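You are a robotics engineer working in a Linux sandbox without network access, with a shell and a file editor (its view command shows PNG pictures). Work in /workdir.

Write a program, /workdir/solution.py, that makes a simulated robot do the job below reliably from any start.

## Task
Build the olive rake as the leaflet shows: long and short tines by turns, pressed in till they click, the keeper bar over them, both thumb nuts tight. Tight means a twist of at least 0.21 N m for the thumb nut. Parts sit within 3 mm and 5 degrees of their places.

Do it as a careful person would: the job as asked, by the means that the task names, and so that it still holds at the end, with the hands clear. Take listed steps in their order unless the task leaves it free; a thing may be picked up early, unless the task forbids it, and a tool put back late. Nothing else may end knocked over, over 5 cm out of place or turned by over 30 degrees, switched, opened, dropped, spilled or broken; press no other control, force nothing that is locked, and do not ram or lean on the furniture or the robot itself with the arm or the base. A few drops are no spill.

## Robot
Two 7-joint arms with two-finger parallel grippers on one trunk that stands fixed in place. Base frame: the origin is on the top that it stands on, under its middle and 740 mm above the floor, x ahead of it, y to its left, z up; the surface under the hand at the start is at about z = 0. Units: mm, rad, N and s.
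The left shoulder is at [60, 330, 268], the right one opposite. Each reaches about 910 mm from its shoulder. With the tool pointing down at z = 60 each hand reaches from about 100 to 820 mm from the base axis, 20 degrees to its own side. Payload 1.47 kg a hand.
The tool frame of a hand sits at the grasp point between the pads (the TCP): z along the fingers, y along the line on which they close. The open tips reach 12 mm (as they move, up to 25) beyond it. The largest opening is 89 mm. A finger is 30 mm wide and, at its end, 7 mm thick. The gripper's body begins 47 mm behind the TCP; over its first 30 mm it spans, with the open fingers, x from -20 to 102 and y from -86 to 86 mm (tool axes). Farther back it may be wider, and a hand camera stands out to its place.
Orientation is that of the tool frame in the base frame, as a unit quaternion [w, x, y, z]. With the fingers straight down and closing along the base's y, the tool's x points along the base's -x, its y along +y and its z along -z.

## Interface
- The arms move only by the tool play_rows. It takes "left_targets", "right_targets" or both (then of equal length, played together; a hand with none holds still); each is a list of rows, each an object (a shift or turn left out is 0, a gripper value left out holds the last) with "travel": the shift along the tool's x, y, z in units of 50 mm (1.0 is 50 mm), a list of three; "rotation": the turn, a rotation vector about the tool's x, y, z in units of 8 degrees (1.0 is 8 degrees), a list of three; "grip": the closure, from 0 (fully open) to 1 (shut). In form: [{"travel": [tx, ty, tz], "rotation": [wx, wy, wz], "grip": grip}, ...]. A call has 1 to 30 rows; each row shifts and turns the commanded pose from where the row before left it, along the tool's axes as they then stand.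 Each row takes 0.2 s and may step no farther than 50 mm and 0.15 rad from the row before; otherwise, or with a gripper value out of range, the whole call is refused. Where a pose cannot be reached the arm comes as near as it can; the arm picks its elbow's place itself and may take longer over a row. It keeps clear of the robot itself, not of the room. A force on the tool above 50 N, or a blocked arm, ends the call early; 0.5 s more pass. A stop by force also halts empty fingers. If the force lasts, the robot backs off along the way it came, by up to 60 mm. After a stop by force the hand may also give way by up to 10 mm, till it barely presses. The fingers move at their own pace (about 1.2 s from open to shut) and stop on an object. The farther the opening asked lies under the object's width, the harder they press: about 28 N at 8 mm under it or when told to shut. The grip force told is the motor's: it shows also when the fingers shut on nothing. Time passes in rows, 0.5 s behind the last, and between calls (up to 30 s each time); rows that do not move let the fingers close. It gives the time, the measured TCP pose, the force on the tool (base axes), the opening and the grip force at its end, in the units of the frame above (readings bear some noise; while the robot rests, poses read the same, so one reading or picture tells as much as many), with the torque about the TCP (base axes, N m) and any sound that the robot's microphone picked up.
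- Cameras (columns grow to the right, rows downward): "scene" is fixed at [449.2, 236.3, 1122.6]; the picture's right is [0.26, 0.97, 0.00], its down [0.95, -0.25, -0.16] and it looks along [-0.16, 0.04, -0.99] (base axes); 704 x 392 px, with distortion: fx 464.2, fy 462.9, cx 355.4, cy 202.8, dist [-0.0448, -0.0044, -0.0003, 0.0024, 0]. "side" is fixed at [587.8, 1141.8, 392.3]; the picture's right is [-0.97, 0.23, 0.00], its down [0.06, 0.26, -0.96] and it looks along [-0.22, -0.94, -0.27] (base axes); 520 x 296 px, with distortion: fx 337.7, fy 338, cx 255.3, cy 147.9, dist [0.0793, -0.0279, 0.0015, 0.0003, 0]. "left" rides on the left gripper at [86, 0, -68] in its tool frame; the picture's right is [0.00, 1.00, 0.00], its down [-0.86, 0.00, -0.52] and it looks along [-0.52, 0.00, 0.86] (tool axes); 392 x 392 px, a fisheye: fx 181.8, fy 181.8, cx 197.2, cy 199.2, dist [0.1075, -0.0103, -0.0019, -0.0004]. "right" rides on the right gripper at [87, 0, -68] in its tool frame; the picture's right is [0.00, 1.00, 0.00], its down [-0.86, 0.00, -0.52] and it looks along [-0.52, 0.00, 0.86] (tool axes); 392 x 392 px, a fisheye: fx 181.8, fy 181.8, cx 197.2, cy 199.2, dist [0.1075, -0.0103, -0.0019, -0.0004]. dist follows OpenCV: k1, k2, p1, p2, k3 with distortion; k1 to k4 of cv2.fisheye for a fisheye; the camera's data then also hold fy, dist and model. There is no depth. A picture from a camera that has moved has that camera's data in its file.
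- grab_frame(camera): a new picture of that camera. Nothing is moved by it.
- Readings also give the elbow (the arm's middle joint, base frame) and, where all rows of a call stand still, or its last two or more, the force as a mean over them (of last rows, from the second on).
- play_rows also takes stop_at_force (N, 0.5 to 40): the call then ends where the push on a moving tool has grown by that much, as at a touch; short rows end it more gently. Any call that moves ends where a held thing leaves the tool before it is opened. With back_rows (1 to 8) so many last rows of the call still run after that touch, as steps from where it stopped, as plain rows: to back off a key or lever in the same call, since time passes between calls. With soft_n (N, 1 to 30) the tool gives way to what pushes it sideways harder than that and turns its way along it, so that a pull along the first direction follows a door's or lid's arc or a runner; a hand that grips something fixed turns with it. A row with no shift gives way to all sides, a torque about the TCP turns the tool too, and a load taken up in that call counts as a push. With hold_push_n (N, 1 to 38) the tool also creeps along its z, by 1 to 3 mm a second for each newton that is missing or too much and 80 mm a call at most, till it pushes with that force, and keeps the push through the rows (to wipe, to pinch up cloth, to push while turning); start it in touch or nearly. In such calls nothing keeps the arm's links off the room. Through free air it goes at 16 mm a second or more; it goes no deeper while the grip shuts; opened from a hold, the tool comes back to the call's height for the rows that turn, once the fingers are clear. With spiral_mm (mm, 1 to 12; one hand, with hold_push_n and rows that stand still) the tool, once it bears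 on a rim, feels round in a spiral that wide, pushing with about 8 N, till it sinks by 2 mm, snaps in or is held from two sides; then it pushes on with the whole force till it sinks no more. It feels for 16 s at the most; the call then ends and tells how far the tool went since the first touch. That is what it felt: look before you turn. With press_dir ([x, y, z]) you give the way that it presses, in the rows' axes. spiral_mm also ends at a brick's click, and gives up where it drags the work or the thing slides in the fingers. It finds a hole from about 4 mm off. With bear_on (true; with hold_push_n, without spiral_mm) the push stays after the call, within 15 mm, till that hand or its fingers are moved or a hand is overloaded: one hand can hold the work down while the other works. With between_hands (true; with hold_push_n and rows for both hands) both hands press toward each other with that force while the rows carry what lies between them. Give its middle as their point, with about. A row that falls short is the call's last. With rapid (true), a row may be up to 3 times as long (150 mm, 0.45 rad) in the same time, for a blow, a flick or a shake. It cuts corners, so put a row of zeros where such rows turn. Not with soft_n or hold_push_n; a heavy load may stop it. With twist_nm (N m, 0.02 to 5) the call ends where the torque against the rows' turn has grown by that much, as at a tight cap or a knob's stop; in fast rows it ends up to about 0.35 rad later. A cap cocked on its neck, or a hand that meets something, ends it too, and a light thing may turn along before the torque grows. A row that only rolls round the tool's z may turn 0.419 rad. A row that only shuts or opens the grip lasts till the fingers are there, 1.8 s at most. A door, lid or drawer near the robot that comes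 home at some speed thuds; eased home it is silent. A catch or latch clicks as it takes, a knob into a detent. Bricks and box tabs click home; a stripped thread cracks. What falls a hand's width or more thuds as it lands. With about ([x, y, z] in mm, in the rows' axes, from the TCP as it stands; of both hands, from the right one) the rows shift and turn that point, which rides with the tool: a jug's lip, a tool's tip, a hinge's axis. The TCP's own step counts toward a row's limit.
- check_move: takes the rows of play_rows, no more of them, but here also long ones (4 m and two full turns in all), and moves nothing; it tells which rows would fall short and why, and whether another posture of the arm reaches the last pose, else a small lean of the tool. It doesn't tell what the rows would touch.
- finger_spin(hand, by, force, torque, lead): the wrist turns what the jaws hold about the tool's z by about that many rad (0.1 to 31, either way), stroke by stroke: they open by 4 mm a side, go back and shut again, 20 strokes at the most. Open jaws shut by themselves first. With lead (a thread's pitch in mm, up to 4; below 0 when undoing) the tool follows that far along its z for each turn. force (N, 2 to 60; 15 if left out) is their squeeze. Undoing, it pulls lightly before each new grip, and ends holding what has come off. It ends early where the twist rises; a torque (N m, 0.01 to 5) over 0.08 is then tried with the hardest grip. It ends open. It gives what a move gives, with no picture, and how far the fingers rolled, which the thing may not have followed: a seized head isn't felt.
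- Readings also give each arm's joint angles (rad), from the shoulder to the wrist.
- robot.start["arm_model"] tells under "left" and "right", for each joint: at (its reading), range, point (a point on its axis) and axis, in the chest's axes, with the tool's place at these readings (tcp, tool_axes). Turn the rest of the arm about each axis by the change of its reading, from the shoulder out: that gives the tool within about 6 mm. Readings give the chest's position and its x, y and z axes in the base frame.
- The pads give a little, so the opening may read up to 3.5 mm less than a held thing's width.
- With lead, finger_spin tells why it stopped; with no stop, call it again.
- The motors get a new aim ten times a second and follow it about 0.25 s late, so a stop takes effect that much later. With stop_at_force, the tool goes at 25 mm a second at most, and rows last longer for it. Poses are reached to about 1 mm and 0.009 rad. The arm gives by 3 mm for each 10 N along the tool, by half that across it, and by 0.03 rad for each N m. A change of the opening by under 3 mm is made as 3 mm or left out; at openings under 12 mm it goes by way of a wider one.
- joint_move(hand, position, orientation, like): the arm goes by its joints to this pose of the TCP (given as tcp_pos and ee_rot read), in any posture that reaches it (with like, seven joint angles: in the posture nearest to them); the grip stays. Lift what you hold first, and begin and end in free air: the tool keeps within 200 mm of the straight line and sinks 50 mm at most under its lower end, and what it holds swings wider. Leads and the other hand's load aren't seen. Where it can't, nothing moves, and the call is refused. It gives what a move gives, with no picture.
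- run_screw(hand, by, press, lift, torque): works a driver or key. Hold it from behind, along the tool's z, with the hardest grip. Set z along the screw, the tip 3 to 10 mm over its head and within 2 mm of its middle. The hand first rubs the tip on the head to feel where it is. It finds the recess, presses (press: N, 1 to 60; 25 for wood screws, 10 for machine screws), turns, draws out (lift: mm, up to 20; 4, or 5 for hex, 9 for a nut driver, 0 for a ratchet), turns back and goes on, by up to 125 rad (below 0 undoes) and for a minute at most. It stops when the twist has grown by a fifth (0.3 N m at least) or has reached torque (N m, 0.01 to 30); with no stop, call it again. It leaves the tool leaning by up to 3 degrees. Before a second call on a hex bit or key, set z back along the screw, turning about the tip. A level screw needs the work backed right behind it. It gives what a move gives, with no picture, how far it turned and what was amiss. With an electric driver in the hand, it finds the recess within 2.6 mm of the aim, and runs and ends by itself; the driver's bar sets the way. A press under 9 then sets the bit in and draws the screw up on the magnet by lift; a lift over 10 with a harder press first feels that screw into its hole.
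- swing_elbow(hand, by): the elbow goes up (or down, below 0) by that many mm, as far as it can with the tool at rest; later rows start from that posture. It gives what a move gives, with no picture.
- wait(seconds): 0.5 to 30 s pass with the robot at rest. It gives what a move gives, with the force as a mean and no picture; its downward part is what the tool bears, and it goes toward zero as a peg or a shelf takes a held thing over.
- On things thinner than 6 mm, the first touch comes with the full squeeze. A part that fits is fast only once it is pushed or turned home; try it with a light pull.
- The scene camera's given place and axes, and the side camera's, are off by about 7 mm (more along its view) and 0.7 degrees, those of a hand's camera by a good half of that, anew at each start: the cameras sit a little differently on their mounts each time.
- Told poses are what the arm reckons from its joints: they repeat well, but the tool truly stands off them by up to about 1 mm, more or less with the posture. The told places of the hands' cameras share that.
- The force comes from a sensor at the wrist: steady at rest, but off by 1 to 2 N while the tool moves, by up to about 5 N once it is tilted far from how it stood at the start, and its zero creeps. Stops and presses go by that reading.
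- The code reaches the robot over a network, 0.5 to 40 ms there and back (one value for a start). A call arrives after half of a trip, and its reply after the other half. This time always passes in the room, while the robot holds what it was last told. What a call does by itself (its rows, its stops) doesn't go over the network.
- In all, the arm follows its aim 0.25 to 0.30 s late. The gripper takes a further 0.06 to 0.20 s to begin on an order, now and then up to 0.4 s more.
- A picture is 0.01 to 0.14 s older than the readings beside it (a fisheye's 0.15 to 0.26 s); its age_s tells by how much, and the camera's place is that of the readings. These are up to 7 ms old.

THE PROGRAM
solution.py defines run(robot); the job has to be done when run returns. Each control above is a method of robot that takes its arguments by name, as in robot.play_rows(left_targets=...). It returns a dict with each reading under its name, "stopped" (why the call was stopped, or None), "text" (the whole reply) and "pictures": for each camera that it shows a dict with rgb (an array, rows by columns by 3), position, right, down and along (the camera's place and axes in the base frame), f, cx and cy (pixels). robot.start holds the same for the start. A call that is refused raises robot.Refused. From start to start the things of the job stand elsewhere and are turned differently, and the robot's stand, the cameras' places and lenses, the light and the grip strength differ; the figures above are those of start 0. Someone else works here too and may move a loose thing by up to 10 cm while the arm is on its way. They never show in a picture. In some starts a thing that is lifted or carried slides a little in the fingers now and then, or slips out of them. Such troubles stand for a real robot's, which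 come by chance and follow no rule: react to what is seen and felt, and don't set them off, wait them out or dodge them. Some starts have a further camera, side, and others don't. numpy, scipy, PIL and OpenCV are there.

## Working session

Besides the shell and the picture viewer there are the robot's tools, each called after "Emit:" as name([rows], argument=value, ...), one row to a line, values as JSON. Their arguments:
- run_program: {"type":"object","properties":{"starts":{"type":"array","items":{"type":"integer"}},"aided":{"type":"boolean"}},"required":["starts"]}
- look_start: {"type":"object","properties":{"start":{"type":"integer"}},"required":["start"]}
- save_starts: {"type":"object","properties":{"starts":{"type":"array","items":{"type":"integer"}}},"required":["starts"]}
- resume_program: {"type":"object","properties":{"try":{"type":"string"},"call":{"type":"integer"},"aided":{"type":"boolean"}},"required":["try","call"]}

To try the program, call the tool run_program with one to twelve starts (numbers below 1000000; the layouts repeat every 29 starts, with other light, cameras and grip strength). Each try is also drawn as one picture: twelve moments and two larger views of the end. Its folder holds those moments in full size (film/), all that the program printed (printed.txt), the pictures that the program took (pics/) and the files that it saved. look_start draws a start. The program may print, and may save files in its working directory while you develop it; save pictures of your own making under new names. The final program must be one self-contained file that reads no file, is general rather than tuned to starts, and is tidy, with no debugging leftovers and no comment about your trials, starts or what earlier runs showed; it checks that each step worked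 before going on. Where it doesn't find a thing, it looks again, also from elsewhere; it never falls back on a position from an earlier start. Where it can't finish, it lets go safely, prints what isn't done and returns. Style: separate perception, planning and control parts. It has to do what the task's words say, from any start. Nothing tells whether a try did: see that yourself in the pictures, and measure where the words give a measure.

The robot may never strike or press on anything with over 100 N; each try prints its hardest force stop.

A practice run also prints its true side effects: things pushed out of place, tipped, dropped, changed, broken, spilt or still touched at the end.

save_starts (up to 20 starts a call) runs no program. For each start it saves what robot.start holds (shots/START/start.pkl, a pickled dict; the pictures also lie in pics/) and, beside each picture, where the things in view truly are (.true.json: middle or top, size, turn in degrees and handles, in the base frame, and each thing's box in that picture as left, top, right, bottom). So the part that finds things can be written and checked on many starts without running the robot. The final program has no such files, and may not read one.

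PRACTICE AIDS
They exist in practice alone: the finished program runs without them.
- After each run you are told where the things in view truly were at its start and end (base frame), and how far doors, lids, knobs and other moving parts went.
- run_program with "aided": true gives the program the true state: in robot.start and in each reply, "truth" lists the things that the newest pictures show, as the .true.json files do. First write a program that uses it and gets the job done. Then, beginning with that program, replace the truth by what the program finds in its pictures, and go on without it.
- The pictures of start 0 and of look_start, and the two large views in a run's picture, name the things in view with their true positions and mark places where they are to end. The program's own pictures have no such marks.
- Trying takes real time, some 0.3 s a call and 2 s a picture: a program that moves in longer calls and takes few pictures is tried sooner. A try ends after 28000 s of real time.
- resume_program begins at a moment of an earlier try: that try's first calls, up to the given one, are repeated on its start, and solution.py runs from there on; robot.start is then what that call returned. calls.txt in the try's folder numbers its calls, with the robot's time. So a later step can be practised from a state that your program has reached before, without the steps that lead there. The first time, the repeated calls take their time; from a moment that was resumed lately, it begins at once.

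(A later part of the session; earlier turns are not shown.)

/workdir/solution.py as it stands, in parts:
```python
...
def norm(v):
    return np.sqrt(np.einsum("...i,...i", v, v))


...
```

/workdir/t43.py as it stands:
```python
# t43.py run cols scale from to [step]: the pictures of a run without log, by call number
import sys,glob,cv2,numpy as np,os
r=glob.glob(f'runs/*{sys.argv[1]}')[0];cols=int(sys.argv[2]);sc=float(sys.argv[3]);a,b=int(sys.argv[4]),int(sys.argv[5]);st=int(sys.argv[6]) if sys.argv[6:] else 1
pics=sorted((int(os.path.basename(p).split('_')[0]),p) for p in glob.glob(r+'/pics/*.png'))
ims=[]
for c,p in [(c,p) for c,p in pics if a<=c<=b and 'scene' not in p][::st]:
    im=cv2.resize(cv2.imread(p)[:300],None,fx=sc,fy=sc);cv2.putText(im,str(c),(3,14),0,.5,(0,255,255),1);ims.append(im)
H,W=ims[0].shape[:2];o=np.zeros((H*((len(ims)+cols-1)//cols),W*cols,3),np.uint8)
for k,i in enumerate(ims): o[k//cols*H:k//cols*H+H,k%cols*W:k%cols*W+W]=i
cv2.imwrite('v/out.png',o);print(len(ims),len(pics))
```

```bash
cd /workdir && cmp solution.py keep/solution_031.py && echo same && python - <<'E'
import numpy as np,cv2,glob
# true end places from the run's reply: bar, the two nuts (they sit on the head's studs), head at the start
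D={101:((381,182),(489,291),(274,76)),102:((383,185),(490,292),(275,77)),103:((381,182),(489,291),(274,76)),104:((380,183),(489,291),(274,77)),
105:((380,183),(489,291),(274,77)),106:((383,184),(490,291),(274,77)),107:((382,184),(489,291),(273,76)),108:((381,183),(489,291),(274,77)),
109:((381,-182),(489,-291),(274,-76)),110:((382,-185),(489,-292),(275,-76)),111:((384,185),(490,291),(275,77)),112:((380,183),(489,291),(273,76))}
for s,(b,n1,n2) in D.items():
    b,n1,n2=map(np.array,(b,n1,n2));m=(n1+n2)/2;u=(n1-n2)/np.linalg.norm(n1-n2);h=np.array([382,184*np.sign(b[1])])
    print(s,'bar from studs\' middle: along %.1f across %.1f'%((b-m)@u,(b-m)@[-u[1],u[0]]),'| from head at start %.1f'%np.linalg.norm(b-h),'| head moved %.1f'%np.linalg.norm(m-h))
ims=[]
for s in D:
    im=cv2.imread(sorted(glob.glob(f'runs/031_start{s}/film/*.png'))[-1]);im=cv2.resize(im,(520,int(520*im.shape[0]/im.shape[1])),interpolation=cv2.INTER_AREA);cv2.putText(im,str(s),(4,18),0,.6,(0,255,255),2);ims.append(im)
cv2.imwrite('v/ends.png',np.vstack([np.hstack(ims[i:i+3]) for i in range(0,12,3)]))
E
ls runs/031_start104/pics | grep png | sort -n | tail -62 | tr '\n' ' '; python t43.py 031_start104 5 0.75 500 800
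```

```text
same
101 bar from studs' middle: along -1.4 across -0.7 | from head at start 2.2 | head moved 0.7
102 bar from studs' middle: along 0.7 across 0.0 | from head at start 1.4 | head moved 0.7
103 bar from studs' middle: along -1.4 across -0.7 | from head at start 2.2 | head moved 0.7
104 bar from studs' middle: along -1.8 across 0.3 | from head at start 2.2 | head moved 0.5
105 bar from studs' middle: along -1.8 across 0.3 | from head at start 2.2 | head moved 0.5
106 bar from studs' middle: along 0.7 across -0.7 | from head at start 1.0 | head moved 0.0
107 bar from studs' middle: along 1.1 across -0.4 | from head at start 0.0 | head moved 1.1
108 bar from studs' middle: along -1.1 across -0.4 | from head at start 1.4 | head moved 0.5
109 bar from studs' middle: along -1.4 across 0.7 | from head at start 2.2 | head moved 0.7
110 bar from studs' middle: along 0.7 across -0.7 | from head at start 1.0 | head moved 0.0
111 bar from studs' middle: along 1.8 across -0.3 | from head at start 2.2 | head moved 0.5
112 bar from studs' middle: along -1.1 across 0.4 | from head at start 2.2 | head moved 1.1
639_scene.png 645_left.png 651_left.png 656_left.png 661_left.png 666_left.png 672_left.png 676_left.png 683_left.png 688_left.png 693_left.png 701_left.png 705_left.png 713_left.png 719_left.png 725_left.png 730_left.png 735_left.png 740_left.png 745_left.png 761_left.png 768_left.png 774_left.png 780_left.png 786_left.png 792_left.png 796_left.png 802_left.png 808_left.png 817_left.png 831_left.png 836_left.png 841_left.png 846_left.png 850_left.png 854_left.png 859_scene.png 863_left.png 869_left.png 873_left.png 877_left.png 882_left.png 887_left.png 892_left.png 900_left.png 905_left.png 909_left.png 914_left.png 923_left.png 948_left.png 952_left.png 956_left.png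 964_left.png 969_left.png 974_left.png 987_left.png 991_left.png 996_left.png 1002_left.png 1007_left.png 1013_left.png 1026_left.png 34 109
```

View /workdir/v/ends.png

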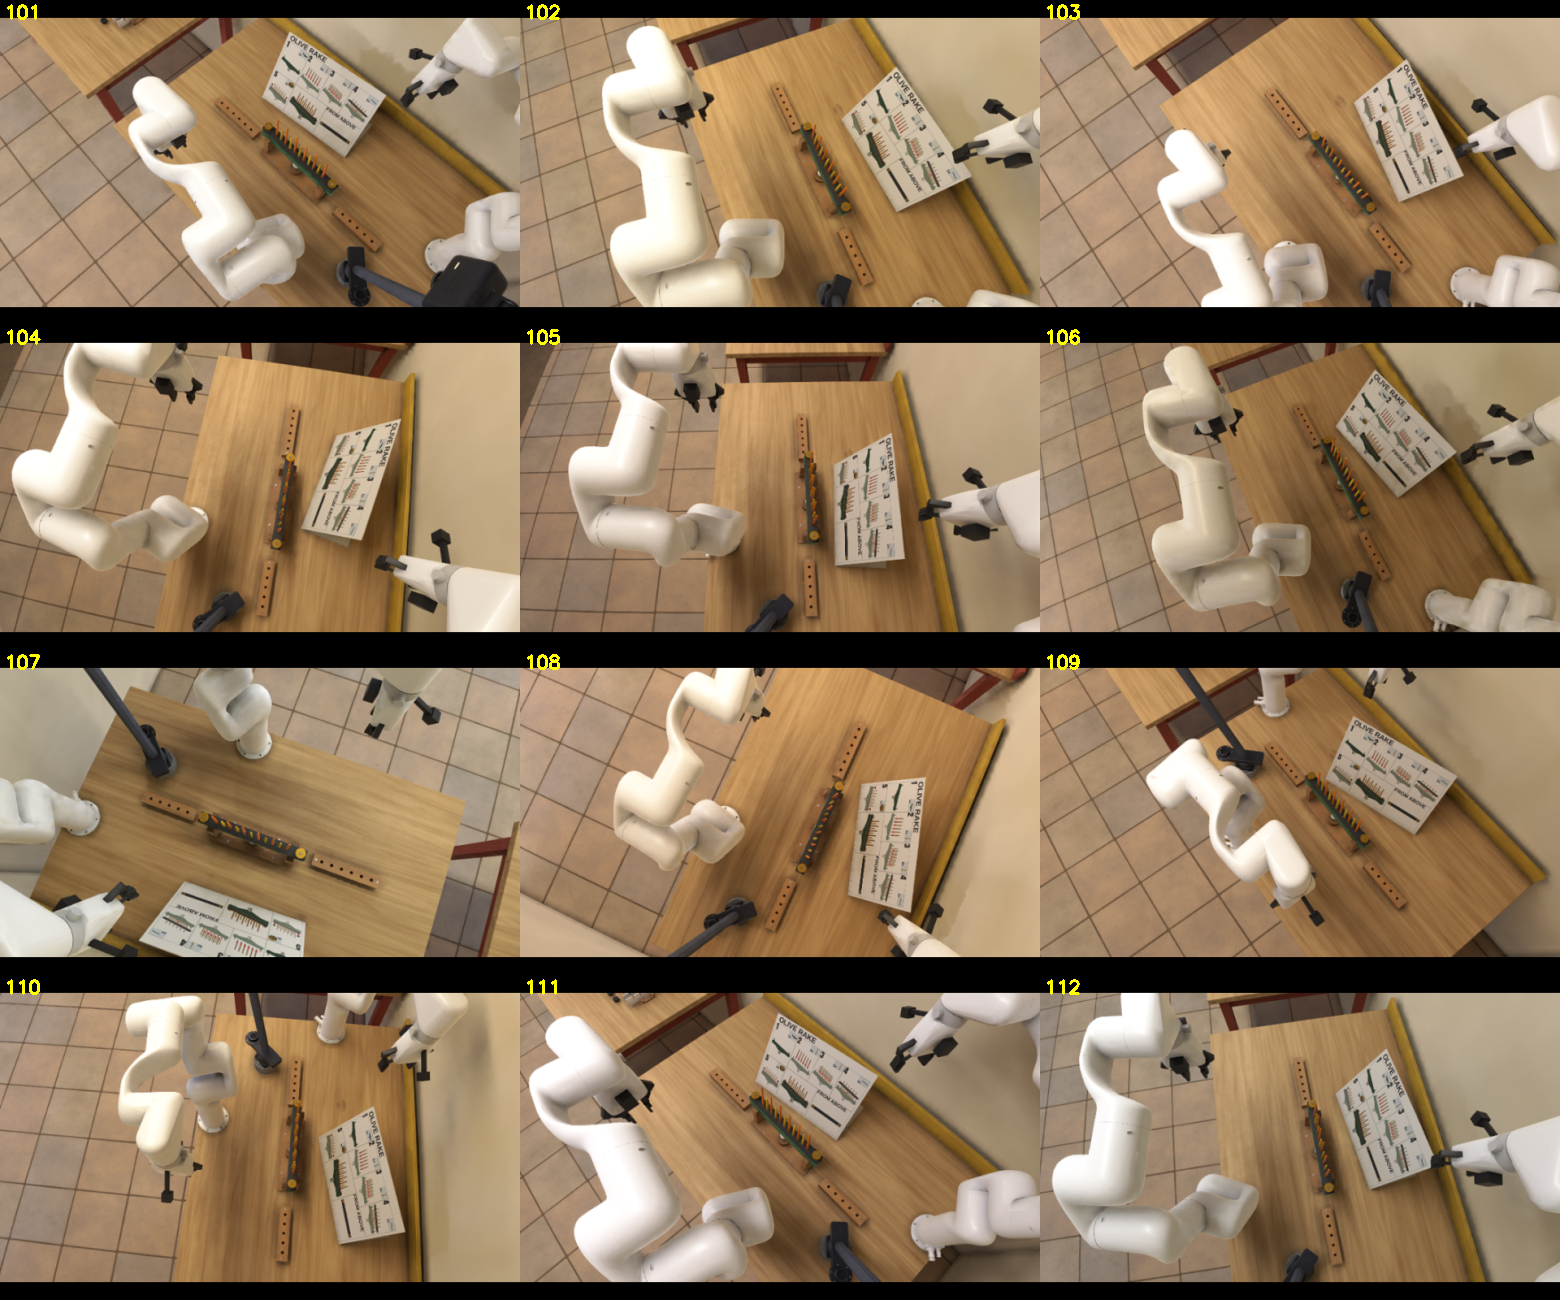

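View /workdir/v/out.png

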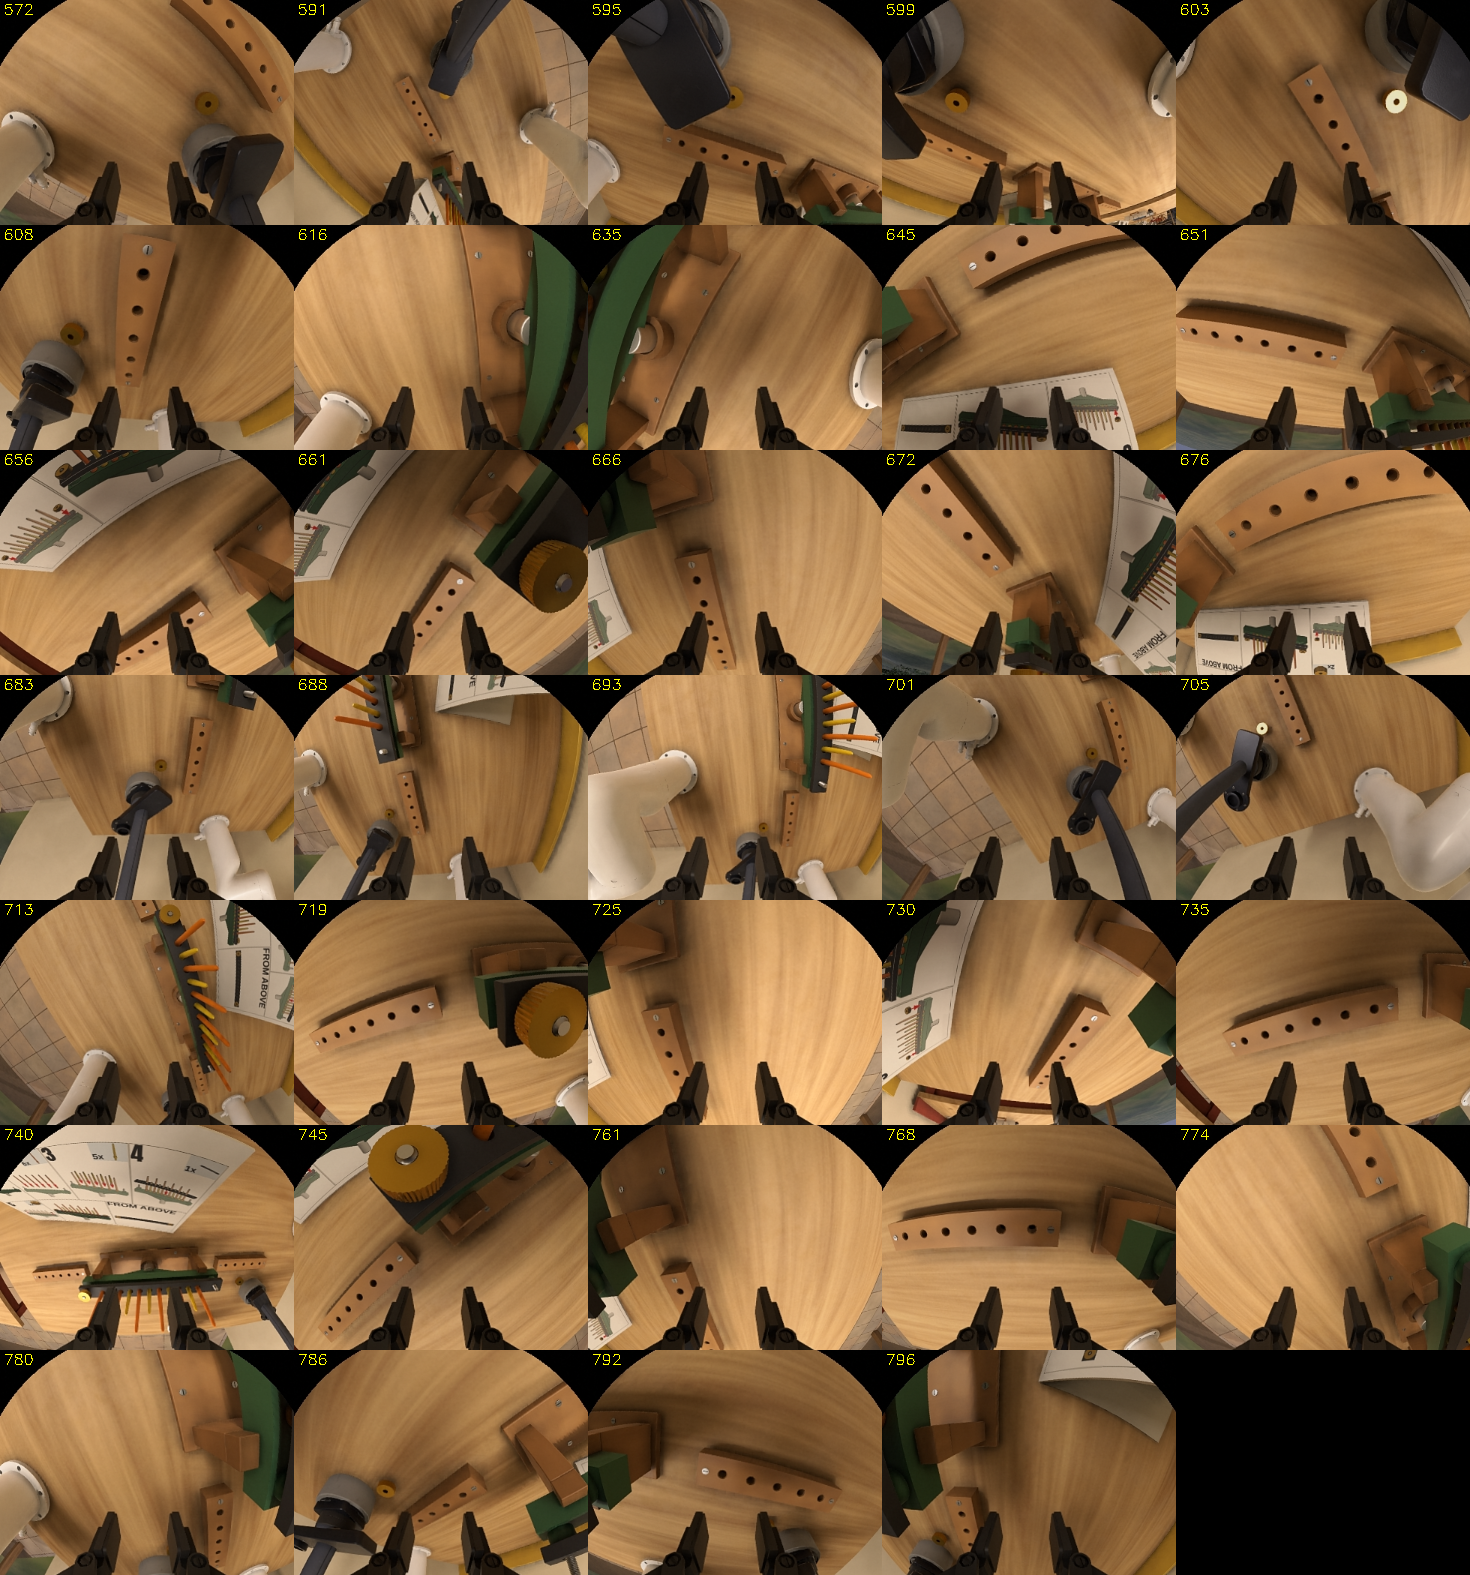

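```bash
cd /workdir && cmp solution.py keep/solution_031.py && echo same && wc -l solution.py && python3 -m py_compile solution.py && echo compiles && grep -nE "open\(|pickle|imwrite|\.save\(|truth|np\.load|json|TODO|debug|start [0-9]|run 0|earlier|trial" solution.py; grep -nE "^(import|from) " solution.py; grep -nE "^# ?[-=]{3,}|^# [A-Z]" solution.py | head -40; sed -n 1,40p solution.py
```

```text
same
2456 solution.py
compiles
367:        trials = middle + spread * random.uniform(-1, 1, (count, len(spread)))
368:        best = trials[np.argsort(score(trials))[-count // 25:]]
418:        place = rough + climb(lambda trials: scores(rough + trials).mean(1), [2.5, 2.5])[0]
476:        def score(trials):
477:            R = (frame.R @ turn(trials[:, 3:])).transpose(0, 2, 1)
478:            origin = frame.to_base(trials[:, :3])[:, None]
639:        def feet_and_axes(trials):
640:            axes = turn(trials[:, 3:] @ rough.R.T[:2]) @ rough.R[:, 2]
641:            return rough.to_base(UP * half + trials[:, :3]) - half * axes, axes
643:        offsets, fit = climb(lambda trials: np.mean([template.match(*feet_and_axes(trials))
1340:            self.open(self.width + 14.0)
1452:    def open(self, width):
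1751:                arm.open(width)
1793:            arm.open(opening)
1864:        arm.open(arm.width + 14.0)
1954:        arm.open(TINE_OPENING)
2035:        arm.open(TINE_OPENING)
2044:            arm.open(TINE_OPENING)
2079:        arm.open(TINE_OPENING)
2150:                arm.open(TINE_OPENING)
2259:        arm.open(BAR_WIDTH + 14.0)
2380:        arm.open(NUT_OPENING)
2433:        arm.open(NUT_OPENING)
7:import contextlib
8:import itertools
9:from dataclasses import dataclass
11:import cv2
12:import numpy as np
13:from scipy.optimize import least_squares
14:from scipy.spatial.transform import Rotation
16:# The kit. Places along the head are counted from its middle, heights from the table.
62:# ======================================================================================
63:# Geometry
64:# ======================================================================================
152:# ======================================================================================
153:# Perception
154:# ======================================================================================
748:# ======================================================================================
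749:# Planning
750:# ======================================================================================
765:# The idle arm's joints. Stowed, its bulky shoulder housing is turned away from the middle.
1268:# ======================================================================================
1269:# Control
1270:# ======================================================================================
"""Builds the olive rake: long tines, short tines, keeper bar, two thumb nuts.

The file has four parts: geometry, perception (pictures to places), planning (places to
poses and paths) and control (the robot's moves and the steps of the job).
Lengths are in mm, angles in rad, forces in N, twists in N m.
"""
import contextlib
import itertools
from dataclasses import dataclass

import cv2
import numpy as np
from scipy.optimize import least_squares
from scipy.spatial.transform import Rotation

# The kit. Places along the head are counted from its middle, heights from the table.
HEAD_LENGTH, HEAD_WIDTH = 340.0, 32.0
SOCKET_Z, SOCKET_RADIUS = 118.0, 6.2
SOCKETS = 22.0 * np.arange(-5, 6)
STUDS, STUD_TOP = (-152.0, 152.0), 160.0
RACK_Z, RACK_PITCH = 30.0, 34.0
SHANK, COLLAR, COLLAR_RADIUS = 18.0, 10.0, 7.0
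BAR_LENGTH, BAR_WIDTH, BAR_HEIGHT, BAR_SEAT = 340.0, 32.0, 12.0, 130.0
BAR_EXTENT = (-BAR_LENGTH / 2, BAR_LENGTH / 2), (-BAR_WIDTH / 2, BAR_WIDTH / 2), (0.0, BAR_HEIGHT)
NUT_RADIUS, NUT_HEIGHT, NUT_LEAD = 15.0, 16.0, 1.25
NUT_BORE, NUT_LEAD_IN, NUT_TIGHT = 4.0, 10.0, 0.21
HUB_RADIUS, HUB_HEIGHT = 8.5, 5.0
PLATE_Z = 12.0


@dataclass(frozen=True)
class TineKind:
    name: str
    length: float
    grip: float        # where the TCP holds it, from its foot
    sockets: tuple

    def radius(self, along):
        body = np.interp(along, [SHANK + COLLAR, self.length], [4.5, 3.0])
        return np.where((along > SHANK) & (along < SHANK + COLLAR), COLLAR_RADIUS, body)
```

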